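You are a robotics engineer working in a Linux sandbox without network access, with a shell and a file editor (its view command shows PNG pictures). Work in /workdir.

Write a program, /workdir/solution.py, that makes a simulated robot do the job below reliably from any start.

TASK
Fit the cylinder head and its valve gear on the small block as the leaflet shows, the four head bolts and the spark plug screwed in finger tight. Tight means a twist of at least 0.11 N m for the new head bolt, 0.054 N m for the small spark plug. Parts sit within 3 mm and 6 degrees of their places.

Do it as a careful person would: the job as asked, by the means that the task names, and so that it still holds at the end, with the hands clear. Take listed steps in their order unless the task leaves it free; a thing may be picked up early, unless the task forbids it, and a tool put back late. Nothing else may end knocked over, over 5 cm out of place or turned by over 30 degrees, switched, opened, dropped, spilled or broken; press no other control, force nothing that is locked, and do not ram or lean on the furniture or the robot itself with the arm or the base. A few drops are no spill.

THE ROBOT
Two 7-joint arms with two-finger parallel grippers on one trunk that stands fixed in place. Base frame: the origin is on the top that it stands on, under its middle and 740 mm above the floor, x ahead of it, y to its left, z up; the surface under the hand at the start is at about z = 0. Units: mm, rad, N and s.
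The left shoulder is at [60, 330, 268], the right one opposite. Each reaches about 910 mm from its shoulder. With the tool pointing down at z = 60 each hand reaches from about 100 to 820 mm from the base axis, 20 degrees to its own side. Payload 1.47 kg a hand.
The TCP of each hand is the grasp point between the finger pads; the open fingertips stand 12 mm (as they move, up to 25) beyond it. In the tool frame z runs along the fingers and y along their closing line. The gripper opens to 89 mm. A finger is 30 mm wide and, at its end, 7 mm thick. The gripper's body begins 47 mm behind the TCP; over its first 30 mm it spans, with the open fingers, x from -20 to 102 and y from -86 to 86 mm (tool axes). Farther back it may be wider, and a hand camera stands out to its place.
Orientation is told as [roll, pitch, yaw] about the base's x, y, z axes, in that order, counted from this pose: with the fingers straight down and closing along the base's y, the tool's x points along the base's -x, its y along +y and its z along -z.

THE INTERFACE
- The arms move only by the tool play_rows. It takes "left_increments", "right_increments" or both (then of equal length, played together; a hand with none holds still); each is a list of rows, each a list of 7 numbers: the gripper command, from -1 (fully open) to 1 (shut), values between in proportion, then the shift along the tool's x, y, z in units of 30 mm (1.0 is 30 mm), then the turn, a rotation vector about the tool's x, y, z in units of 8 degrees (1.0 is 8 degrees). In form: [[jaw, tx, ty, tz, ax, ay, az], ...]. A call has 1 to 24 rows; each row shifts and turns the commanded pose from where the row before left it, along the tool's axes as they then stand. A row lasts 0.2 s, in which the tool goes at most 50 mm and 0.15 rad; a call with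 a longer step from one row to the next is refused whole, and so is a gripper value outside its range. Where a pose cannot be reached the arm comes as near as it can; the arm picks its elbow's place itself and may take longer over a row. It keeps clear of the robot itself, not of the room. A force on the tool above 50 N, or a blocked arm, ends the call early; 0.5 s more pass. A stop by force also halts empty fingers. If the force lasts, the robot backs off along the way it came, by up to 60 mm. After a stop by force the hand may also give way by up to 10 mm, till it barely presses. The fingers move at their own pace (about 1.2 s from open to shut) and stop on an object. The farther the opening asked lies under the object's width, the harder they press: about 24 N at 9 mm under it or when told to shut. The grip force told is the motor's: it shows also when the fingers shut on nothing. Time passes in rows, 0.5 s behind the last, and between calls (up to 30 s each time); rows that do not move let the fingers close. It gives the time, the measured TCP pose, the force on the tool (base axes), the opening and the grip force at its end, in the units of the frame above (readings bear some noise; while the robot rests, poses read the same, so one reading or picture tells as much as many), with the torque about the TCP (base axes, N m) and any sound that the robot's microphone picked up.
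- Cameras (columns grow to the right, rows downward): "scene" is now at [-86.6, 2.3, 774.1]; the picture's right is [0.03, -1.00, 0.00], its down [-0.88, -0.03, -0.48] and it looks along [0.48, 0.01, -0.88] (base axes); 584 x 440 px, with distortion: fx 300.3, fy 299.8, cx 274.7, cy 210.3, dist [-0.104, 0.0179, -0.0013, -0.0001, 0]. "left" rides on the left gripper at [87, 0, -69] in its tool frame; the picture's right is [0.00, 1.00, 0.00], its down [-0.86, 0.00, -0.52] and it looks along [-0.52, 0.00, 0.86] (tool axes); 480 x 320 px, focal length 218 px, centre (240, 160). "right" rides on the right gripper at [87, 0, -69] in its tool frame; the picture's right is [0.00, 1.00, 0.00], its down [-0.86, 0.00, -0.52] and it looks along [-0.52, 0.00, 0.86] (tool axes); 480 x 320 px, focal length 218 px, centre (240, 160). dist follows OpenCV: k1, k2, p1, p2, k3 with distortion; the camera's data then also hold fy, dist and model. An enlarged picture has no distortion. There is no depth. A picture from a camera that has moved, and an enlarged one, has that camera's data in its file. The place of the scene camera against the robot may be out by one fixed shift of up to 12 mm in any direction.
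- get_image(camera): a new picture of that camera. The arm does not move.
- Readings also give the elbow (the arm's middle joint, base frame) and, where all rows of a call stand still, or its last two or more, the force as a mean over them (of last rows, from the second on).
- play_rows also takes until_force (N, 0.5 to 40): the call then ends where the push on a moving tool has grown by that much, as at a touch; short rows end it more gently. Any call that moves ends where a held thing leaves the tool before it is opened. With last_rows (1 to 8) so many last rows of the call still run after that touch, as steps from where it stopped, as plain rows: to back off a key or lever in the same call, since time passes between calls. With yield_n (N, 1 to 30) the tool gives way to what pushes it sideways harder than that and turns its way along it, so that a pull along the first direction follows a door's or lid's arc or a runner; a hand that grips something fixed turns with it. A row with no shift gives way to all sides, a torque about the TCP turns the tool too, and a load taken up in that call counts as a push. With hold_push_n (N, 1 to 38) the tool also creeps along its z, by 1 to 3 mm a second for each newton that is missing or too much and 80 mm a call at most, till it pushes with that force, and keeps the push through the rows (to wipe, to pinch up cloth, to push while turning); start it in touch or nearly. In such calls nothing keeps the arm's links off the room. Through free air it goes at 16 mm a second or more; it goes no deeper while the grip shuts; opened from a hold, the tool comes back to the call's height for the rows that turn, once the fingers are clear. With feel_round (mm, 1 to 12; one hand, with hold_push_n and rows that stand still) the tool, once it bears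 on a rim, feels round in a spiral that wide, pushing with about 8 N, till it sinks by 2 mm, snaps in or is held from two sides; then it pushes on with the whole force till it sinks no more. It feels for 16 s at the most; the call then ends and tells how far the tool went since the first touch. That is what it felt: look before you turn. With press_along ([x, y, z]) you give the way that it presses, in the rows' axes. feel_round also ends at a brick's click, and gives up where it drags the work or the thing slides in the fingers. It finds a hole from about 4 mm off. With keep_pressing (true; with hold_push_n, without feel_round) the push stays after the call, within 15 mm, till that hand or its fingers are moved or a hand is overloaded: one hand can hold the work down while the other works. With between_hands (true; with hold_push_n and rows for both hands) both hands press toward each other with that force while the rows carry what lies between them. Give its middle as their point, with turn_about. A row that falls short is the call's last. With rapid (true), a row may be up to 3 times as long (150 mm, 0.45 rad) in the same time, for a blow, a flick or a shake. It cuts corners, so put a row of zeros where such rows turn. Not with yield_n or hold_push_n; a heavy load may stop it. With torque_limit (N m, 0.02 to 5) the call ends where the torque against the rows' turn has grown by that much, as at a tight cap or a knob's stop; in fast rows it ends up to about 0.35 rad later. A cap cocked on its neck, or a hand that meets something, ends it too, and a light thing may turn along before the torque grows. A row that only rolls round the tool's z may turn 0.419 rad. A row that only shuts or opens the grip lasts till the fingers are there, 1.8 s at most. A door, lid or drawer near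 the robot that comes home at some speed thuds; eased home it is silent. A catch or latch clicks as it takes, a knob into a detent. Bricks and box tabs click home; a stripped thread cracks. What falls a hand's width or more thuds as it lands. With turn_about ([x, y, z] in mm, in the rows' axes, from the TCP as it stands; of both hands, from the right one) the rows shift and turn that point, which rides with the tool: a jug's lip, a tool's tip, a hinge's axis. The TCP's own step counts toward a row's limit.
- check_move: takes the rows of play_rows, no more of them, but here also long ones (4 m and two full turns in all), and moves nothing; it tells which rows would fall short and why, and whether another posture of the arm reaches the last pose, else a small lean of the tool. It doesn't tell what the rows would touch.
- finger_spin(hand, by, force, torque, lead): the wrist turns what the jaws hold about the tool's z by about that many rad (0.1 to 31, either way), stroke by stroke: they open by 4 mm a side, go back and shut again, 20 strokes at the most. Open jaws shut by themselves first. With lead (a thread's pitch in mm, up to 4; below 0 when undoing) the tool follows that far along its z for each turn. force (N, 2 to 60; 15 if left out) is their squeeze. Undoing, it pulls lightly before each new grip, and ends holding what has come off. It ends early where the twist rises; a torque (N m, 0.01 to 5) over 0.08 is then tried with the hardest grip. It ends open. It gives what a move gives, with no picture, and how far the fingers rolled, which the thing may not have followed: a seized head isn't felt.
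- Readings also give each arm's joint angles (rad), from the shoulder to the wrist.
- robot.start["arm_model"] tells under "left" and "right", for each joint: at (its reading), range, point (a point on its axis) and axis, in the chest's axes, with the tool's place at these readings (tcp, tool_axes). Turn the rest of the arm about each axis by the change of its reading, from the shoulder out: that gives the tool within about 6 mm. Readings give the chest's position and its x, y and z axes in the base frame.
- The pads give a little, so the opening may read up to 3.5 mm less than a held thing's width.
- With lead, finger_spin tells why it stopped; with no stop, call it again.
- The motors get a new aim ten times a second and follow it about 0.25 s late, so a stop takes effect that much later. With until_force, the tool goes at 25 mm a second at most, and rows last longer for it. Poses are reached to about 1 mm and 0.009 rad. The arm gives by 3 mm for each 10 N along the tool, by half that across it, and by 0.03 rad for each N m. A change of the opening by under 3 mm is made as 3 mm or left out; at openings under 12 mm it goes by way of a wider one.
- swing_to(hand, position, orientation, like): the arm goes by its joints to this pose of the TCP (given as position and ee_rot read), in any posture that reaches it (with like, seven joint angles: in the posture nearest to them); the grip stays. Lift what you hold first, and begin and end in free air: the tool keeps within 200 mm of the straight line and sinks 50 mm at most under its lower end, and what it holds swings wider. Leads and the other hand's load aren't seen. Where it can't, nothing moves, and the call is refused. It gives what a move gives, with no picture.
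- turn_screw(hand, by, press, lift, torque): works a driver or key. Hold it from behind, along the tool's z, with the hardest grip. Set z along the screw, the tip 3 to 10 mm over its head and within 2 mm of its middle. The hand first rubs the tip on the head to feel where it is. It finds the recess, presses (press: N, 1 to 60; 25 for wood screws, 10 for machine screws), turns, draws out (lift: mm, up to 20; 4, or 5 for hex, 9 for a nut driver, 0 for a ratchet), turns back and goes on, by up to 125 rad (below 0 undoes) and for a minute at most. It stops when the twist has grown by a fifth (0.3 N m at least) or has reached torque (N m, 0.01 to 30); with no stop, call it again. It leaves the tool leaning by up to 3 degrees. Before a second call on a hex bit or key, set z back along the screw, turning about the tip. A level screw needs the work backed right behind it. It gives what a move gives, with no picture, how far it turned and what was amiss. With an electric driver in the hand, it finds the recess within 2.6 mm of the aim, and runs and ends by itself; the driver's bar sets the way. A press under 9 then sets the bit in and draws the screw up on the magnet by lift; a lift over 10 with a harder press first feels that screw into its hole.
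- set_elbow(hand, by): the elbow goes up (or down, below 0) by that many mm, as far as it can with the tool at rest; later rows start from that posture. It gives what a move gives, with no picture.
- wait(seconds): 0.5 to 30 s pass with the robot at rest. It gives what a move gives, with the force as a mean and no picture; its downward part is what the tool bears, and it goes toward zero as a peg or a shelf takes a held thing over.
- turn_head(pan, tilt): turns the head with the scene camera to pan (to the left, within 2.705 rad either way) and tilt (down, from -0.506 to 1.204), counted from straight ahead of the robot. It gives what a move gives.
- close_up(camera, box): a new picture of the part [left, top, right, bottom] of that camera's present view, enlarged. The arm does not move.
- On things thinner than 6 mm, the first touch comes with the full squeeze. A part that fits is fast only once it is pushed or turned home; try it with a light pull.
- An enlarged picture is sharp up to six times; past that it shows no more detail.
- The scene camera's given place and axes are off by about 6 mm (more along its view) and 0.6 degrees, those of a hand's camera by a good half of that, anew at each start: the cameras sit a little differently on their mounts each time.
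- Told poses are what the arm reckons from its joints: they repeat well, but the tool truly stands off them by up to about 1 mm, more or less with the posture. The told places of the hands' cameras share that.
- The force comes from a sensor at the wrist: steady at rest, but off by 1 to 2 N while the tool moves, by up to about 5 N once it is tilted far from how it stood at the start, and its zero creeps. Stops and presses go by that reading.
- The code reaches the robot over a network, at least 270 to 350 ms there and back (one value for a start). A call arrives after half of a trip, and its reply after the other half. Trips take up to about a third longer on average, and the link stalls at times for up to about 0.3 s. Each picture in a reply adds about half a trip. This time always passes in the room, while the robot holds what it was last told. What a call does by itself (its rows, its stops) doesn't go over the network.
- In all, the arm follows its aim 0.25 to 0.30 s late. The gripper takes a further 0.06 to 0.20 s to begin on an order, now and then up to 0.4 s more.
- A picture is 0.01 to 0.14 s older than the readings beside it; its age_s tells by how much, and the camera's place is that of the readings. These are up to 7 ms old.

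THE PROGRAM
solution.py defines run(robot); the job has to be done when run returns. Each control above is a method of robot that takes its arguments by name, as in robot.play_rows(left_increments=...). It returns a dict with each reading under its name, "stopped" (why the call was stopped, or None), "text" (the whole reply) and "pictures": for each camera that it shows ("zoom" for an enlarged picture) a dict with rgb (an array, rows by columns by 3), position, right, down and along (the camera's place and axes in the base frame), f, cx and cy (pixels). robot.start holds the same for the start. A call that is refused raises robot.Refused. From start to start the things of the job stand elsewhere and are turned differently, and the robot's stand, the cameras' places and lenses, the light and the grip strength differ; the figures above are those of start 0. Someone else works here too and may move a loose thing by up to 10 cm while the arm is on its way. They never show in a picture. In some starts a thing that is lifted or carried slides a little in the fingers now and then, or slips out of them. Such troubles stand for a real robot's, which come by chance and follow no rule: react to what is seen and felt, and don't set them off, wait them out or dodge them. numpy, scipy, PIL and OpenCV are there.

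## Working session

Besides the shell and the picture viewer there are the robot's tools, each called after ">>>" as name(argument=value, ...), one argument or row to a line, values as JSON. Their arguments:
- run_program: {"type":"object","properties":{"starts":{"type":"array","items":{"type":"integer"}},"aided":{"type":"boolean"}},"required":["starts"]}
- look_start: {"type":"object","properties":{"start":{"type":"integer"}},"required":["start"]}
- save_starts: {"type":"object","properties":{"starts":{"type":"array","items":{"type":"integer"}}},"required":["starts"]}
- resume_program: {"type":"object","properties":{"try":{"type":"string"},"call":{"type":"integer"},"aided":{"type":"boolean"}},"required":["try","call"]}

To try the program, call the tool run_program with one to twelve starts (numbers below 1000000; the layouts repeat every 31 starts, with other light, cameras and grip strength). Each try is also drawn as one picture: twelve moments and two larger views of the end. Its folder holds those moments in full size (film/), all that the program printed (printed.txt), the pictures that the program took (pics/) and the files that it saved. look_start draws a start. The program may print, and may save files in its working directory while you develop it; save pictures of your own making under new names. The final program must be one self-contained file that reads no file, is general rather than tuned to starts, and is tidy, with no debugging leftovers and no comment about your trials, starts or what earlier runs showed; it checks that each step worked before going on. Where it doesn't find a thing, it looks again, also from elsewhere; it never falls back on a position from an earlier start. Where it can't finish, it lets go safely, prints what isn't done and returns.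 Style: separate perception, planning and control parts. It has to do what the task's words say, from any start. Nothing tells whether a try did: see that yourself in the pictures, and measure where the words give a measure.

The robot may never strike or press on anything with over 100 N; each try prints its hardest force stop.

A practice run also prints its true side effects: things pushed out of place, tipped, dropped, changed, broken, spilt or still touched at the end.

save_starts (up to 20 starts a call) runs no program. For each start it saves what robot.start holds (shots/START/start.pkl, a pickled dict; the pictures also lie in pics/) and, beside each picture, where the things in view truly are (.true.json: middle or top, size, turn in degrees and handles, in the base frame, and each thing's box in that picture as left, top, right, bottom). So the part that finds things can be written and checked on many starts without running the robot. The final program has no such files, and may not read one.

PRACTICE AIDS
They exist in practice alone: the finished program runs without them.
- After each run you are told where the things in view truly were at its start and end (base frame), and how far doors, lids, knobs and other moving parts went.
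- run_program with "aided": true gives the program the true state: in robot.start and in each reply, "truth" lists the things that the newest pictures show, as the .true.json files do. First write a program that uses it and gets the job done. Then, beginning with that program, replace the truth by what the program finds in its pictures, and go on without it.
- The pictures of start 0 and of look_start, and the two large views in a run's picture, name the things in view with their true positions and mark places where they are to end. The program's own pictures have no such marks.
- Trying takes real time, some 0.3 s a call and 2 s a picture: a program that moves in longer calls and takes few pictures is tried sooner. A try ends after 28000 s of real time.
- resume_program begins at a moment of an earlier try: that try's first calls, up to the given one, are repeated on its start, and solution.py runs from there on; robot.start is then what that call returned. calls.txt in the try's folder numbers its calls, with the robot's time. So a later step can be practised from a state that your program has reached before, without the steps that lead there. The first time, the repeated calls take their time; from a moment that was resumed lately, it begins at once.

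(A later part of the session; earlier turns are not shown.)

>>> run_program(
  starts=[146,103,105,137,107,108,109,111,112,113,114,116],
)

```text
start 146: the program ran to its end; ended at 2731 s after 1185 calls; force stops 1, the hardest at 50 N; side effects: none; picture: runs/037_start146/film.png
truly, at the start (base frame, mm): head gasket middle [351.0, 393.0, 15.0], turned -74.0 degrees; small cylinder head middle [206.0, 381.0, 23.0], turned 0.0 degrees; valve spring middle [310.0, 154.0, 11.0], turned -115.0 degrees; bucket tappet middle [398.0, 87.0, 8.0], turned 125.0 degrees; valve spring middle [105.0, -77.0, 11.0], turned -163.0 degrees; bucket tappet middle [462.0, -34.0, 8.0], turned 138.0 degrees; short camshaft middle [147.0, 210.0, 21.0], turned -58.0 degrees; camshaft cap middle [391.0, 505.0, 7.0], turned 82.0 degrees; camshaft cap middle [339.0, 293.0, 7.0], turned 96.0 degrees; head washer middle [322.0, 25.0, 16.0], turned -93.0 degrees; head washer middle [320.0, -17.0, 16.0], turned -93.0 degrees; head washer middle [317.0, -59.0, 16.0], turned -93.0 degrees; head washer middle [315.0, -101.0, 16.0], turned -93.0 degrees; new head bolt middle [396.0, 7.0, 49.0], turned -93.0 degrees; new head bolt middle [394.0, -41.0, 49.0], turned -76.0 degrees; new head bolt middle [391.0, -89.0, 49.0], turned -59.0 degrees
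truly, at the end (base frame, mm): head dowel middle [200.0, 156.0, 80.0], turned -34.0 degrees; head gasket middle [235.0, 180.0, 81.0], turned -90.0 degrees; small cylinder head middle [235.0, 180.0, 105.0], turned -90.0 degrees; valve spring middle [235.0, 167.0, 105.0], turned 157.0 degrees; bucket tappet middle [235.0, 194.0, 110.0], turned -165.0 degrees; bucket tappet middle [236.0, 167.0, 110.0], turned -26.0 degrees; short camshaft middle [235.0, 184.0, 127.0], turned -90.0 degrees; camshaft cap middle [235.0, 218.0, 135.0], turned -90.0 degrees; camshaft cap middle [235.0, 142.0, 135.0], turned 90.0 degrees; head washer middle [255.0, 142.0, 143.0], turned 2.0 degrees; head washer middle [215.0, 218.0, 143.0], turned 180.0 degrees; head washer middle [216.0, 142.0, 143.0], turned 67.0 degrees; new head bolt middle [255.0, 142.0, 114.0], turned -48.0 degrees; new head bolt middle [255.0, 218.0, 114.0], turned -105.0 degrees; new head bolt middle [215.0, 218.0, 114.0], turned -47.0 degrees; new head bolt middle [215.0, 142.0, 114.0], turned -106.0 degrees
Trying again: the camshaft has moved.
Trying again: the washer slipped out of the fingers.
Trying again: the fingers missed the washer.

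start 103: the program ran to its end; ended at 2133 s after 801 calls; force stops 0; side effects: none; picture: runs/037_start103/film.png
truly, at the start (base frame, mm): head dowel middle [445.0, -204.0, 12.0], turned -122.0 degrees; head dowel middle [472.0, -652.0, 12.0], turned 51.0 degrees; head gasket middle [431.0, 5.0, 15.0], turned -80.0 degrees; small cylinder head middle [123.0, -80.0, 23.0], turned 67.0 degrees; valve spring middle [197.0, -269.0, 11.0], turned -85.0 degrees; bucket tappet middle [560.0, -568.0, 8.0], turned -76.0 degrees; valve spring middle [238.0, -222.0, 11.0], turned 124.0 degrees; short camshaft middle [218.0, 208.0, 17.0], turned -117.0 degrees; camshaft cap middle [428.0, -138.0, 7.0], turned -151.0 degrees; camshaft cap middle [570.0, 122.0, 7.0], turned -8.0 degrees; head washer middle [430.0, -361.0, 16.0], turned -98.0 degrees; head washer middle [424.0, -403.0, 16.0], turned -98.0 degrees; head washer middle [418.0, -445.0, 16.0], turned -98.0 degrees; head washer middle [413.0, -486.0, 16.0], turned -98.0 degrees; new head bolt middle [498.0, -358.0, 49.0], turned -91.0 degrees; new head bolt middle [496.0, -406.0, 49.0], turned -74.0 degrees
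truly, at the end (base frame, mm): head dowel middle [370.0, -175.0, 80.0], turned -34.0 degrees; head dowel middle [300.0, -244.0, 80.0], turned 101.0 degrees; head gasket middle [335.0, -220.0, 81.0], turned -90.0 degrees; small cylinder head middle [335.0, -219.0, 105.0], turned -90.0 degrees; bucket tappet middle [335.0, -205.0, 110.0], turned 43.0 degrees; short camshaft middle [336.0, -216.0, 127.0], turned -90.0 degrees; camshaft cap middle [335.0, -181.0, 135.0], turned -90.0 degrees; camshaft cap middle [335.0, -257.0, 135.0], turned 90.0 degrees; head washer middle [315.0, -182.0, 143.0], turned -78.0 degrees; head washer middle [355.0, -258.0, 143.0], turned 51.0 degrees; head washer middle [315.0, -258.0, 143.0], turned 45.0 degrees; new head bolt middle [315.0, -182.0, 114.0], turned -49.0 degrees; new head bolt middle [355.0, -258.0, 114.0], turned -52.0 degrees; new head bolt middle [315.0, -258.0, 114.0], turned -47.0 degrees; new head bolt middle [355.0, -182.0, 114.0], turned -47.0 degrees; small spark plug middle [308.0, -219.0, 127.0], turned 7.0 degrees

start 105: the program ran to its end; ended at 2799 s after 1160 calls; force stops 0; side effects: none; picture: runs/037_start105/film.png
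truly, at the start (base frame, mm): head dowel middle [483.0, 124.0, 12.0], turned 155.0 degrees; head dowel middle [460.0, -3.0, 12.0], turned 159.0 degrees; head gasket middle [403.0, 294.0, 15.0], turned -102.0 degrees; small cylinder head middle [192.0, 217.0, 23.0], turned 133.0 degrees; valve spring middle [215.0, -9.0, 11.0], turned 147.0 degrees; bucket tappet middle [160.0, 24.0, 8.0], turned -121.0 degrees; valve spring middle [334.0, -34.0, 11.0], turned -160.0 degrees; bucket tappet middle [125.0, -141.0, 8.0], turned -160.0 degrees; short camshaft middle [384.0, 583.0, 17.0], turned -39.0 degrees; camshaft cap middle [577.0, 456.0, 7.0], turned 4.0 degrees; camshaft cap middle [241.0, 345.0, 7.0], turned 107.0 degrees; head washer middle [414.0, -73.0, 16.0], turned -93.0 degrees; head washer middle [412.0, -115.0, 16.0], turned -93.0 degrees; head washer middle [410.0, -157.0, 16.0], turned -93.0 degrees; head washer middle [408.0, -199.0, 16.0], turned -93.0 degrees; new head bolt middle [495.0, -121.0, 49.0], turned -93.0 degrees
truly, at the end (base frame, mm): head dowel middle [300.0, 56.0, 80.0], turned -101.0 degrees; head dowel middle [370.0, 125.0, 80.0], turned 172.0 degrees; head gasket middle [335.0, 80.0, 81.0], turned -90.0 degrees; small cylinder head middle [335.0, 80.0, 105.0], turned -90.0 degrees; bucket tappet middle [335.0, 66.0, 110.0], turned -164.0 degrees; valve spring middle [335.0, 66.0, 105.0], turned 32.0 degrees; bucket tappet middle [335.0, 94.0, 110.0], turned -105.0 degrees; short camshaft middle [335.0, 82.0, 128.0], turned -90.0 degrees; camshaft cap middle [335.0, 42.0, 135.0], turned 90.0 degrees; camshaft cap middle [335.0, 118.0, 135.0], turned 90.0 degrees; head washer middle [354.0, 118.0, 143.0], turned -59.0 degrees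; head washer middle [315.0, 42.0, 143.0], turned 1.0 degrees; head washer middle [354.0, 42.0, 143.0], turned -4.0 degrees; new head bolt middle [315.0, 42.0, 114.0], turned -106.0 degrees; new head bolt middle [355.0, 118.0, 114.0], turned -106.0 degrees; new head bolt middle [315.0, 118.0, 114.0], turned -47.0 degrees
Trying again: the tappet slipped out of the fingers.
Trying again: the tappet slipped out of the fingers.
Trying again: the tappet is not where it was.
Trying again: the tappet is not where it was.
Trying again: the tappet is not where it was.
Trying again: the tappet slipped out of the fingers.
Trying again: the cap slipped out of the fingers.

start 137: the program ran to its end; ended at 2166 s after 868 calls; force stops 0; side effects: none; picture: runs/037_start137/film.png
truly, at the start (base frame, mm): head dowel middle [267.0, -126.0, 12.0], turned 115.0 degrees; head dowel middle [474.0, -356.0, 12.0], turned 75.0 degrees; head gasket middle [430.0, 235.0, 15.0], turned -90.0 degrees; small cylinder head middle [308.0, 285.0, 23.0], turned -5.0 degrees; valve spring middle [153.0, 68.0, 11.0], turned -106.0 degrees; bucket tappet middle [215.0, -118.0, 8.0], turned -91.0 degrees; valve spring middle [202.0, 29.0, 11.0], turned 145.0 degrees; bucket tappet middle [165.0, -279.0, 8.0], turned 103.0 degrees; short camshaft middle [221.0, 238.0, 17.0], turned -90.0 degrees; camshaft cap middle [223.0, 465.0, 7.0], turned 131.0 degrees; head washer middle [388.0, -183.0, 16.0], turned -79.0 degrees; head washer middle [396.0, -224.0, 16.0], turned -79.0 degrees; head washer middle [403.0, -266.0, 16.0], turned -79.0 degrees; head washer middle [411.0, -307.0, 16.0], turned -79.0 degrees; new head bolt middle [500.0, -123.0, 49.0], turned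 -90.0 degrees; new head bolt middle [500.0, -171.0, 49.0], turned -73.0 degrees
truly, at the end (base frame, mm): head dowel middle [370.0, 75.0, 80.0], turned 124.0 degrees; head dowel middle [300.0, 6.0, 80.0], turned 146.0 degrees; head gasket middle [335.0, 30.0, 81.0], turned -90.0 degrees; small cylinder head middle [336.0, 30.0, 105.0], turned -90.0 degrees; bucket tappet middle [336.0, 44.0, 110.0], turned -74.0 degrees; bucket tappet middle [336.0, 16.0, 110.0], turned -15.0 degrees; short camshaft middle [336.0, 34.0, 128.0], turned -90.0 degrees; camshaft cap middle [336.0, -8.0, 135.0], turned -90.0 degrees; camshaft cap middle [336.0, 68.0, 135.0], turned 91.0 degrees; head washer middle [315.0, -8.0, 143.0], turned -9.0 degrees; head washer middle [354.0, 68.0, 143.0], turned -58.0 degrees; head washer middle [356.0, -8.0, 143.0], turned 1.0 degrees; head washer middle [315.0, 67.0, 143.0], turned 56.0 degrees; new head bolt middle [315.0, 68.0, 114.0], turned -46.0 degrees; new head bolt middle [355.0, 68.0, 114.0], turned -43.0 degrees; new head bolt middle [355.0, -8.0, 114.0], turned -46.0 degrees
Trying again: the head is not where it was.
Trying again: the left arm did not get through.
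Trying again: the bolt slipped out of the fingers.

start 107: the program ran to its end; ended at 2104 s after 909 calls; force stops 0; side effects: none; picture: runs/037_start107/film.png
truly, at the start (base frame, mm): head dowel middle [549.0, -326.0, 12.0], turned 55.0 degrees; head gasket middle [386.0, 169.0, 15.0], turned -94.0 degrees; small cylinder head middle [154.0, 107.0, 23.0], turned 64.0 degrees; valve spring middle [366.0, -80.0, 11.0], turned -85.0 degrees; bucket tappet middle [354.0, -419.0, 8.0], turned 37.0 degrees; valve spring middle [365.0, -177.0, 11.0], turned -160.0 degrees; bucket tappet middle [438.0, -420.0, 8.0], turned -14.0 degrees; short camshaft middle [199.0, 254.0, 26.0], turned -95.0 degrees; camshaft cap middle [439.0, 310.0, 7.0], turned -22.0 degrees; camshaft cap middle [371.0, 303.0, 7.0], turned 98.0 degrees; head washer middle [385.0, -233.0, 16.0], turned -91.0 degrees; head washer middle [384.0, -275.0, 16.0], turned -91.0 degrees; head washer middle [384.0, -317.0, 16.0], turned -91.0 degrees; head washer middle [383.0, -359.0, 16.0], turned -91.0 degrees; new head bolt middle [450.0, -223.0, 49.0], turned -90.0 degrees; new head bolt middle [450.0, -271.0, 49.0], turned -73.0 degrees
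truly, at the end (base frame, mm): head dowel middle [250.0, -94.0, 80.0], turned -169.0 degrees; head gasket middle [285.0, -70.0, 81.0], turned -90.0 degrees; small cylinder head middle [285.0, -71.0, 105.0], turned -90.0 degrees; valve spring middle [285.0, -85.0, 105.0], turned 8.0 degrees; bucket tappet middle [285.0, -57.0, 110.0], turned 139.0 degrees; valve spring middle [285.0, -57.0, 105.0], turned -171.0 degrees; bucket tappet middle [285.0, -85.0, 110.0], turned -179.0 degrees; short camshaft middle [285.0, -67.0, 127.0], turned -90.0 degrees; camshaft cap middle [286.0, -33.0, 135.0], turned -90.0 degrees; camshaft cap middle [286.0, -109.0, 135.0], turned 90.0 degrees; head washer middle [305.0, -32.0, 143.0], turned 30.0 degrees; head washer middle [265.0, -108.0, 143.0], turned 90.0 degrees; head washer middle [265.0, -32.0, 143.0], turned -30.0 degrees; head washer middle [304.0, -108.0, 143.0], turned 46.0 degrees; new head bolt middle [305.0, -108.0, 114.0], turned 9.0 degrees; new head bolt middle [265.0, -32.0, 114.0], turned 10.0 degrees

start 108: the program ran to its end; ended at 1930 s after 758 calls; force stops 0; side effects: none; picture: runs/037_start108/film.png
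truly, at the start (base frame, mm): head dowel middle [634.0, -253.0, 12.0], turned -175.0 degrees; head dowel middle [472.0, -75.0, 12.0], turned 143.0 degrees; head gasket middle [461.0, 189.0, 15.0], turned -93.0 degrees; small cylinder head middle [309.0, 199.0, 23.0], turned -73.0 degrees; valve spring middle [363.0, -399.0, 11.0], turned -16.0 degrees; bucket tappet middle [560.0, -251.0, 8.0], turned -44.0 degrees; valve spring middle [229.0, 27.0, 11.0], turned 48.0 degrees; bucket tappet middle [499.0, -113.0, 8.0], turned -114.0 degrees; short camshaft middle [251.0, 380.0, 26.0], turned -102.0 degrees; camshaft cap middle [482.0, 306.0, 7.0], turned -81.0 degrees; camshaft cap middle [98.0, 153.0, 7.0], turned 16.0 degrees; head washer middle [418.0, -188.0, 16.0], turned -120.0 degrees; head washer middle [397.0, -225.0, 16.0], turned -120.0 degrees; head washer middle [376.0, -261.0, 16.0], turned -120.0 degrees; head washer middle [355.0, -297.0, 16.0], turned -120.0 degrees; new head bolt middle [485.0, -178.0, 49.0], turned -88.0 degrees
truly, at the end (base frame, mm): head dowel middle [300.0, -44.0, 80.0], turned -34.0 degrees; head dowel middle [370.0, 25.0, 80.0], turned -146.0 degrees; head gasket middle [335.0, -20.0, 81.0], turned -90.0 degrees; small cylinder head middle [335.0, -19.0, 105.0], turned -90.0 degrees; bucket tappet middle [335.0, -5.0, 110.0], turned 31.0 degrees; bucket tappet middle [335.0, -33.0, 110.0], turned -43.0 degrees; short camshaft middle [335.0, -15.0, 127.0], turned -90.0 degrees; camshaft cap middle [335.0, 19.0, 135.0], turned -90.0 degrees; camshaft cap middle [335.0, -57.0, 135.0], turned 90.0 degrees; head washer middle [314.0, 18.0, 143.0], turned 147.0 degrees; head washer middle [315.0, -58.0, 143.0], turned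 -2.0 degrees; head washer middle [355.0, 17.0, 143.0], turned -59.0 degrees; head washer middle [354.0, -58.0, 143.0], turned -180.0 degrees; new head bolt middle [315.0, 18.0, 114.0], turned -113.0 degrees; new head bolt middle [355.0, -58.0, 114.0], turned -173.0 degrees; new head bolt middle [315.0, -58.0, 114.0], turned 9.0 degrees

start 109: the program ran to its end; ended at 1945 s after 787 calls; force stops 0; side effects: none; picture: runs/037_start109/film.png
truly, at the start (base frame, mm): head dowel middle [303.0, -329.0, 12.0], turned 59.0 degrees; head dowel middle [235.0, -83.0, 12.0], turned -62.0 degrees; head gasket middle [455.0, 114.0, 15.0], turned -68.0 degrees; small cylinder head middle [128.0, 124.0, 23.0], turned -120.0 degrees; valve spring middle [460.0, -115.0, 11.0], turned -22.0 degrees; bucket tappet middle [565.0, -251.0, 8.0], turned 115.0 degrees; valve spring middle [412.0, -404.0, 11.0], turned -158.0 degrees; bucket tappet middle [322.0, -249.0, 8.0], turned -125.0 degrees; short camshaft middle [357.0, 330.0, 26.0], turned -76.0 degrees; camshaft cap middle [479.0, 288.0, 7.0], turned -26.0 degrees; camshaft cap middle [473.0, 395.0, 7.0], turned 46.0 degrees; head washer middle [425.0, -182.0, 16.0], turned -90.0 degrees; head washer middle [425.0, -224.0, 16.0], turned -90.0 degrees; head washer middle [425.0, -266.0, 16.0], turned -90.0 degrees; head washer middle [425.0, -308.0, 16.0], turned -90.0 degrees; new head bolt middle [488.0, -167.0, 49.0], turned -87.0 degrees
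truly, at the end (base frame, mm): head dowel middle [300.0, -44.0, 80.0], turned 101.0 degrees; head gasket middle [335.0, -20.0, 81.0], turned -90.0 degrees; small cylinder head middle [335.0, -21.0, 105.0], turned -90.0 degrees; valve spring middle [336.0, -7.0, 105.0], turned 170.0 degrees; bucket tappet middle [336.0, -34.0, 110.0], turned -96.0 degrees; bucket tappet middle [336.0, -7.0, 110.0], turned -46.0 degrees; short camshaft middle [335.0, -17.0, 127.0], turned -90.0 degrees; camshaft cap middle [335.0, -58.0, 135.0], turned -90.0 degrees; camshaft cap middle [335.0, 18.0, 135.0], turned -89.0 degrees; head washer middle [314.0, -58.0, 143.0], turned 80.0 degrees; head washer middle [355.0, 18.0, 143.0], turned 28.0 degrees; head washer middle [315.0, 18.0, 143.0], turned -167.0 degrees; head washer middle [355.0, -58.0, 143.0], turned 45.0 degrees; new head bolt middle [355.0, -58.0, 114.0], turned -108.0 degrees; new head bolt middle [315.0, 18.0, 114.0], turned 12.0 degrees; new head bolt middle [315.0, -58.0, 114.0], turned 13.0 degrees

start 111: the program ran to its end; ended at 1890 s after 765 calls; force stops 0; side effects: none; picture: runs/037_start111/film.png
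truly, at the start (base frame, mm): head dowel middle [323.0, -44.0, 20.0], turned 43.0 degrees; head gasket middle [389.0, 224.0, 15.0], turned -84.0 degrees; small cylinder head middle [73.0, 206.0, 23.0], turned -170.0 degrees; valve spring middle [309.0, -341.0, 11.0], turned -80.0 degrees; bucket tappet middle [560.0, -120.0, 8.0], turned -47.0 degrees; valve spring middle [475.0, -333.0, 11.0], turned -178.0 degrees; bucket tappet middle [290.0, -195.0, 8.0], turned 106.0 degrees; short camshaft middle [441.0, 490.0, 17.0], turned -110.0 degrees; camshaft cap middle [204.0, 342.0, 7.0], turned -83.0 degrees; camshaft cap middle [220.0, 159.0, 7.0], turned -51.0 degrees; head washer middle [365.0, -159.0, 16.0], turned -101.0 degrees; head washer middle [358.0, -200.0, 16.0], turned -101.0 degrees; head washer middle [350.0, -241.0, 16.0], turned -101.0 degrees; head washer middle [342.0, -282.0, 16.0], turned -101.0 degrees; new head bolt middle [435.0, -143.0, 49.0], turned -90.0 degrees; new head bolt middle [435.0, -191.0, 49.0], turned -73.0 degrees
truly, at the end (base frame, mm): head dowel middle [250.0, 6.0, 80.0], turned 77.0 degrees; head gasket middle [285.0, 30.0, 81.0], turned -90.0 degrees; small cylinder head middle [286.0, 30.0, 105.0], turned -90.0 degrees; bucket tappet middle [286.0, 16.0, 110.0], turned 118.0 degrees; valve spring middle [286.0, 16.0, 105.0], turned -68.0 degrees; bucket tappet middle [286.0, 44.0, 110.0], turned -180.0 degrees; short camshaft middle [285.0, 33.0, 128.0], turned -90.0 degrees; camshaft cap middle [285.0, -8.0, 135.0], turned 90.0 degrees; camshaft cap middle [286.0, 68.0, 135.0], turned -90.0 degrees; head washer middle [265.0, 68.0, 143.0], turned -60.0 degrees; head washer middle [305.0, -8.0, 143.0], turned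 44.0 degrees; head washer middle [265.0, -9.0, 143.0], turned -1.0 degrees; head washer middle [305.0, 68.0, 143.0], turned -60.0 degrees; new head bolt middle [265.0, -8.0, 114.0], turned -102.0 degrees; new head bolt middle [305.0, 68.0, 114.0], turned -104.0 degrees; new head bolt middle [305.0, -8.0, 114.0], turned -47.0 degrees

start 112: the program ran to its end; ended at 2132 s after 848 calls; force stops 0; side effects: none; picture: runs/037_start112/film.png
truly, at the start (base frame, mm): head dowel middle [264.0, -34.0, 12.0], turned -59.0 degrees; head dowel middle [291.0, -348.0, 12.0], turned -75.0 degrees; head gasket middle [415.0, 255.0, 15.0], turned -105.0 degrees; small cylinder head middle [280.0, 200.0, 23.0], turned -74.0 degrees; valve spring middle [384.0, -373.0, 11.0], turned 107.0 degrees; bucket tappet middle [428.0, -59.0, 8.0], turned -25.0 degrees; valve spring middle [164.0, -90.0, 11.0], turned 23.0 degrees; bucket tappet middle [189.0, -6.0, 8.0], turned -5.0 degrees; short camshaft middle [368.0, 552.0, 17.0], turned 46.0 degrees; camshaft cap middle [227.0, 419.0, 7.0], turned -4.0 degrees; camshaft cap middle [416.0, 403.0, 7.0], turned -160.0 degrees; head washer middle [428.0, -138.0, 16.0], turned -92.0 degrees; head washer middle [426.0, -180.0, 16.0], turned -92.0 degrees; head washer middle [424.0, -222.0, 16.0], turned -92.0 degrees; head washer middle [423.0, -264.0, 16.0], turned -92.0 degrees; new head bolt middle [495.0, -178.0, 49.0], turned -93.0 degrees
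truly, at the end (base frame, mm): head dowel middle [300.0, 6.0, 80.0], turned 3.0 degrees; head gasket middle [335.0, 31.0, 81.0], turned -90.0 degrees; small cylinder head middle [335.0, 31.0, 105.0], turned -90.0 degrees; bucket tappet middle [336.0, 17.0, 110.0], turned 97.0 degrees; bucket tappet middle [336.0, 45.0, 110.0], turned 13.0 degrees; short camshaft middle [335.0, 34.0, 127.0], turned -90.0 degrees; camshaft cap middle [335.0, -8.0, 135.0], turned -90.0 degrees; camshaft cap middle [336.0, 69.0, 135.0], turned 90.0 degrees; head washer middle [355.0, 68.0, 143.0], turned -60.0 degrees; head washer middle [315.0, -8.0, 143.0], turned 69.0 degrees; head washer middle [355.0, -8.0, 143.0], turned 90.0 degrees; head washer middle [315.0, 68.0, 143.0], turned -19.0 degrees; new head bolt middle [355.0, 68.0, 114.0], turned -106.0 degrees; new head bolt middle [315.0, -8.0, 114.0], turned -46.0 degrees; new head bolt middle [315.0, 68.0, 114.0], turned 10.0 degrees; new head bolt middle [355.0, -8.0, 114.0], turned 12.0 degrees

start 113: the program ran to its end; ended at 1948 s after 791 calls; force stops 0; side effects: none; picture: runs/037_start113/film.png
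truly, at the start (base frame, mm): head dowel middle [486.0, -55.0, 12.0], turned -11.0 degrees; head dowel middle [240.0, -170.0, 12.0], turned -8.0 degrees; head gasket middle [354.0, 116.0, 15.0], turned -83.0 degrees; small cylinder head middle [192.0, 142.0, 23.0], turned 17.0 degrees; valve spring middle [432.0, -110.0, 11.0], turned -6.0 degrees; bucket tappet middle [392.0, -468.0, 8.0], turned -75.0 degrees; valve spring middle [503.0, -141.0, 11.0], turned -133.0 degrees; bucket tappet middle [173.0, -146.0, 8.0], turned -117.0 degrees; short camshaft middle [266.0, 283.0, 26.0], turned -118.0 degrees; camshaft cap middle [550.0, 217.0, 7.0], turned 42.0 degrees; camshaft cap middle [202.0, -23.0, 7.0], turned -86.0 degrees; head washer middle [431.0, -277.0, 16.0], turned -107.0 degrees; head washer middle [419.0, -317.0, 16.0], turned -107.0 degrees; head washer middle [407.0, -357.0, 16.0], turned -107.0 degrees; head washer middle [395.0, -397.0, 16.0], turned -107.0 degrees; new head bolt middle [498.0, -214.0, 49.0], turned -90.0 degrees
truly, at the end (base frame, mm): head dowel middle [370.0, -75.0, 80.0], turned 102.0 degrees; head dowel middle [300.0, -144.0, 80.0], turned 20.0 degrees; head gasket middle [335.0, -120.0, 81.0], turned -90.0 degrees; small cylinder head middle [334.0, -120.0, 105.0], turned -90.0 degrees; valve spring middle [334.0, -107.0, 105.0], turned -100.0 degrees; bucket tappet middle [334.0, -107.0, 110.0], turned 30.0 degrees; valve spring middle [334.0, -135.0, 105.0], turned 156.0 degrees; bucket tappet middle [334.0, -134.0, 110.0], turned -86.0 degrees; short camshaft middle [334.0, -118.0, 127.0], turned -90.0 degrees; camshaft cap middle [334.0, -158.0, 135.0], turned -91.0 degrees; camshaft cap middle [335.0, -82.0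, 135.0], turned -91.0 degrees; head washer middle [315.0, -82.0, 143.0], turned 167.0 degrees; head washer middle [315.0, -158.0, 143.0], turned 178.0 degrees; new head bolt middle [315.0, -82.0, 114.0], turned 74.0 degrees; new head bolt middle [355.0, -158.0, 114.0], turned -47.0 degrees; new head bolt middle [315.0, -158.0, 114.0], turned 16.0 degrees

start 114: the program ran to its end; ended at 2159 s after 911 calls; force stops 0; side effects: none; picture: runs/037_start114/film.png
truly, at the start (base frame, mm): head dowel middle [556.0, -576.0, 12.0], turned 176.0 degrees; head gasket middle [330.0, -39.0, 15.0], turned -90.0 degrees; small cylinder head middle [147.0, -71.0, 23.0], turned 157.0 degrees; valve spring middle [433.0, -259.0, 11.0], turned 164.0 degrees; bucket tappet middle [636.0, -454.0, 8.0], turned 75.0 degrees; valve spring middle [412.0, -38.0, 11.0], turned -21.0 degrees; bucket tappet middle [225.0, -574.0, 8.0], turned 111.0 degrees; short camshaft middle [403.0, 133.0, 26.0], turned -54.0 degrees; camshaft cap middle [111.0, 83.0, 7.0], turned 79.0 degrees; camshaft cap middle [552.0, 180.0, 7.0], turned 176.0 degrees; head washer middle [419.0, -424.0, 16.0], turned -85.0 degrees; head washer middle [423.0, -465.0, 16.0], turned -85.0 degrees; head washer middle [426.0, -507.0, 16.0], turned -85.0 degrees; head washer middle [430.0, -549.0, 16.0], turned -85.0 degrees; new head bolt middle [500.0, -373.0, 49.0], turned -90.0 degrees; new head bolt middle [500.0, -421.0, 49.0], turned -73.0 degrees
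truly, at the end (base frame, mm): head dowel middle [300.0, -244.0, 80.0], turned 146.0 degrees; head dowel middle [370.0, -175.0, 80.0], turned -124.0 degrees; head gasket middle [335.0, -220.0, 81.0], turned -90.0 degrees; small cylinder head middle [336.0, -219.0, 105.0], turned -90.0 degrees; valve spring middle [336.0, -233.0, 105.0], turned -112.0 degrees; bucket tappet middle [336.0, -234.0, 110.0], turned -60.0 degrees; valve spring middle [335.0, -206.0, 105.0], turned 24.0 degrees; bucket tappet middle [336.0, -205.0, 110.0], turned -102.0 degrees; short camshaft middle [336.0, -217.0, 127.0], turned -90.0 degrees; camshaft cap middle [336.0, -257.0, 135.0], turned 90.0 degrees; camshaft cap middle [335.0, -182.0, 135.0], turned 90.0 degrees; head washer middle [355.0, -182.0, 143.0], turned -101.0 degrees; head washer middle [315.0, -182.0, 143.0], turned 122.0 degrees; head washer middle [355.0, -259.0, 143.0], turned 74.0 degrees; head washer middle [314.0, -258.0, 143.0], turned -74.0 degrees; new head bolt middle [315.0, -182.0, 114.0], turned -48.0 degrees
Trying again: the head has moved.
Trying again: the head is not where it was.
Trying again: the head slipped out of the fingers.
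Trying again: the plug does not go in.

start 116: the program ran to its end; ended at 1930 s after 776 calls; force stops 0; side effects: none; picture: runs/037_start116/film.png
truly, at the start (base frame, mm): head dowel middle [444.0, -44.0, 12.0], turned 139.0 degrees; head dowel middle [269.0, -240.0, 12.0], turned -6.0 degrees; head gasket middle [311.0, 96.0, 15.0], turned -96.0 degrees; small cylinder head middle [159.0, -39.0, 23.0], turned 179.0 degrees; valve spring middle [434.0, -135.0, 11.0], turned 58.0 degrees; bucket tappet middle [491.0, -224.0, 8.0], turned 26.0 degrees; valve spring middle [219.0, -337.0, 11.0], turned -96.0 degrees; bucket tappet middle [344.0, -450.0, 8.0], turned -54.0 degrees; short camshaft middle [318.0, 349.0, 17.0], turned -162.0 degrees; camshaft cap middle [475.0, 301.0, 7.0], turned 135.0 degrees; camshaft cap middle [448.0, 112.0, 7.0], turned -14.0 degrees; head washer middle [426.0, -300.0, 16.0], turned -91.0 degrees; head washer middle [425.0, -342.0, 16.0], turned -91.0 degrees; head washer middle [425.0, -384.0, 16.0], turned -91.0 degrees; head washer middle [424.0, -426.0, 16.0], turned -91.0 degrees; new head bolt middle [488.0, -279.0, 49.0], turned -87.0 degrees
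truly, at the end (base frame, mm): head dowel middle [370.0, -75.0, 80.0], turned -146.0 degrees; head dowel middle [300.0, -144.0, 80.0], turned 10.0 degrees; head gasket middle [335.0, -121.0, 81.0], turned -90.0 degrees; small cylinder head middle [335.0, -120.0, 105.0], turned -90.0 degrees; valve spring middle [335.0, -106.0, 105.0], turned -24.0 degrees; bucket tappet middle [335.0, -134.0, 110.0], turned -16.0 degrees; bucket tappet middle [335.0, -106.0, 110.0], turned 68.0 degrees; short camshaft middle [336.0, -118.0, 127.0], turned -90.0 degrees; camshaft cap middle [336.0, -82.0, 135.0], turned 90.0 degrees; camshaft cap middle [336.0, -158.0, 135.0], turned -90.0 degrees; head washer middle [315.0, -82.0, 143.0], turned -180.0 degrees; new head bolt middle [315.0, -82.0, 114.0], turned -47.0 degrees; new head bolt middle [355.0, -158.0, 114.0], turned -49.0 degrees; new head bolt middle [315.0, -158.0, 114.0], turned 16.0 degrees; new head bolt middle [355.0, -82.0, 114.0], turned 15.0 degrees; small spark plug middle [308.0, -120.0, 127.0], turned -9.0 degrees
```

```bash
cd /workdir; ls runs/037_start146 runs/037_start146/film; ls runs/037_start146/pics | tail -5; python3 - <<'EOF'
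import cv2,numpy as np,glob
N=[146,103,105,137,107,108,109,111,112,113,114,116]; ims=[]
for n in N:
    fs=sorted(glob.glob(f'runs/037_start{n}/pics/*zoom*.png'),key=lambda f:int(f.split('/')[-1].split('_')[0]))
    # the wide view taken after the plug was set in
    im=cv2.imread(fs[-3]); im=cv2.resize(im,(480,320)); cv2.putText(im,f'{n} {fs[-3].split("/")[-1]}',(4,18),0,.6,(0,255,0),2); ims.append(im)
cv2.imwrite('pics/m.png',np.vstack([np.hstack(ims[i:i+3]) for i in range(0,12,3)]))
EOF
for n in 146 103 105 137 107 108 109 111 112 113 114 116; do echo -n "$n: "; grep -c finger_spin runs/037_start$n/calls.txt; done | tr '\n' ' '
```

```text
runs/037_start146:
calls.txt
film
film.png
pics
printed.txt
solution.py

runs/037_start146/film:
00_0s.png
01_45s.png
02_121s.png
03_218s.png
04_343s.png
05_648s.png
06_809s.png
07_1116s.png
08_1373s.png
09_1743s.png
10_2496s.png
11_2731s.png
975_zoom.png
982_zoom.json
982_zoom.png
987_zoom.json
987_zoom.png
146: 16 103: 14 105: 14 137: 14 107: 14 108: 14 109: 14 111: 13 112: 14 113: 14 114: 14 116: 14 
```

View /workdir/pics/m.png

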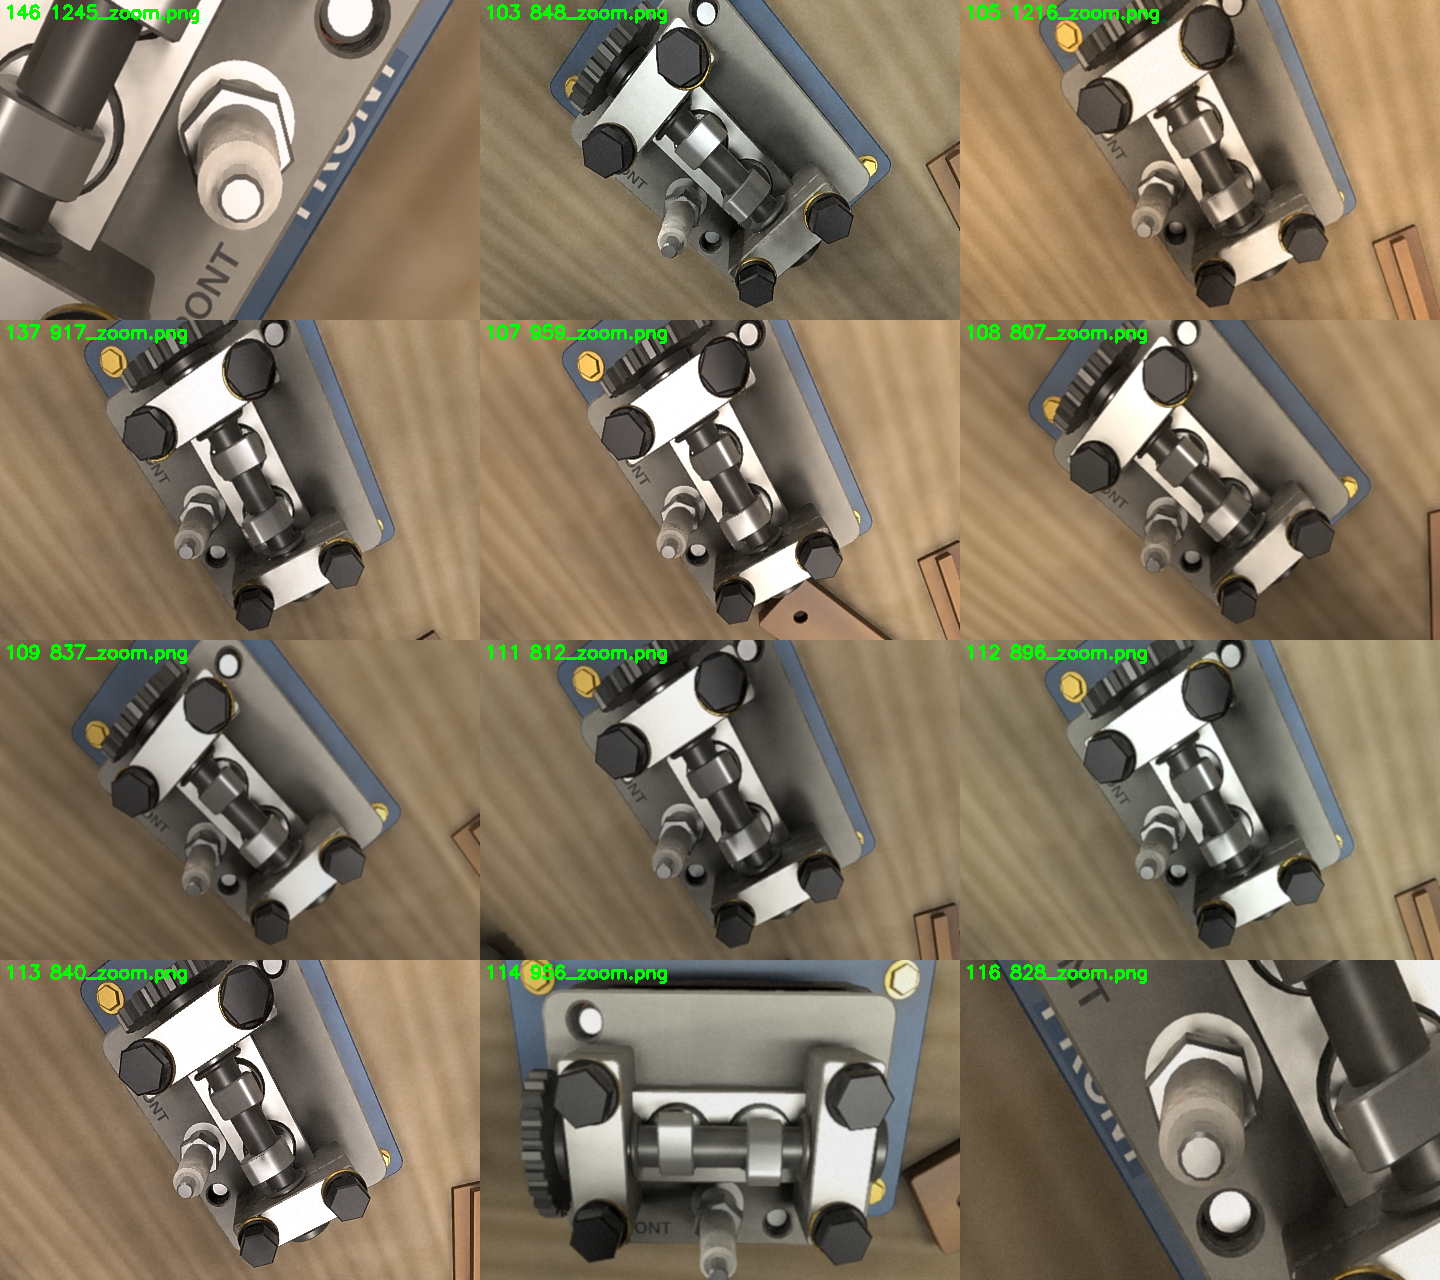

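```bash
cd /workdir; python3 - <<'EOF'
import cv2,numpy as np,glob
N=[146,105,137,114,116,113]; ims=[]
for n in N:
    im=cv2.imread(f'runs/037_start{n}/film.png')[600:]; im=np.ascontiguousarray(im); cv2.putText(im,str(n),(4,24),0,.8,(0,255,0),2); ims.append(im)
cv2.imwrite('pics/m.png',np.vstack(ims[:4]))
ims=[]
for n,k in ((146,5),(116,5)):
    fs=sorted(glob.glob(f'runs/037_start{n}/pics/*zoom*.png'),key=lambda f:int(f.split('/')[-1].split('_')[0]))
    for f in (fs[-5],fs[-2],fs[-1]):
        im=cv2.resize(cv2.imread(f),(480,320)); cv2.putText(im,f'{n} {f.split("/")[-1]}',(4,18),0,.6,(0,255,0),2); ims.append(im)
cv2.imwrite('pics/m2.png',np.vstack([np.hstack(ims[i:i+3]) for i in (0,3)]))
EOF
grep -n finger_spin runs/037_start146/calls.txt | tr '\n' ';'; echo; grep -n finger_spin runs/037_start111/calls.txt | tr '\n' ';'; echo; cat runs/037_start146/printed.txt; tail -5 runs/037_start146/calls.txt; grep -vE "^[0-9]+ [0-9.]+ s [a-z_]+$" runs/037_start146/calls.txt | head
```

```text
1049:1049 1742.9 s finger_spin;1050:1050 1808.1 s finger_spin;1051:1051 1879.2 s finger_spin;1064:1064 1957.3 s finger_spin;1065:1065 1960.3 s finger_spin;1080:1080 2046.3 s finger_spin;1081:1081 2095.6 s finger_spin;1091:1091 2170.2 s finger_spin;1092:1092 2240.4 s finger_spin;1093:1093 2290.8 s finger_spin;1110:1110 2371.3 s finger_spin;1126:1126 2465.7 s finger_spin;1127:1127 2489.0 s finger_spin;1144:1144 2557.5 s finger_spin;1177:1177 2666.1 s finger_spin;1178:1178 2717.1 s finger_spin;
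688:688 1142.2 s finger_spin;689:689 1201.9 s finger_spin;690:690 1235.1 s finger_spin;701:701 1311.5 s finger_spin;702:702 1371.6 s finger_spin;703:703 1395.5 s finger_spin;713:713 1473.3 s finger_spin;714:714 1560.0 s finger_spin;725:725 1635.9 s finger_spin;726:726 1696.0 s finger_spin;727:727 1729.5 s finger_spin;760:760 1836.4 s finger_spin;761:761 1879.5 s finger_spin;
Trying again: the camshaft has moved.
Trying again: the washer slipped out of the fingers.
Trying again: the fingers missed the washer.
1181 2719.7 s check_move
1182 2721.2 s play_rows
1183 2721.6 s close_up
1184 2727.3 s play_rows
1185 2731.2 s swing_to
```

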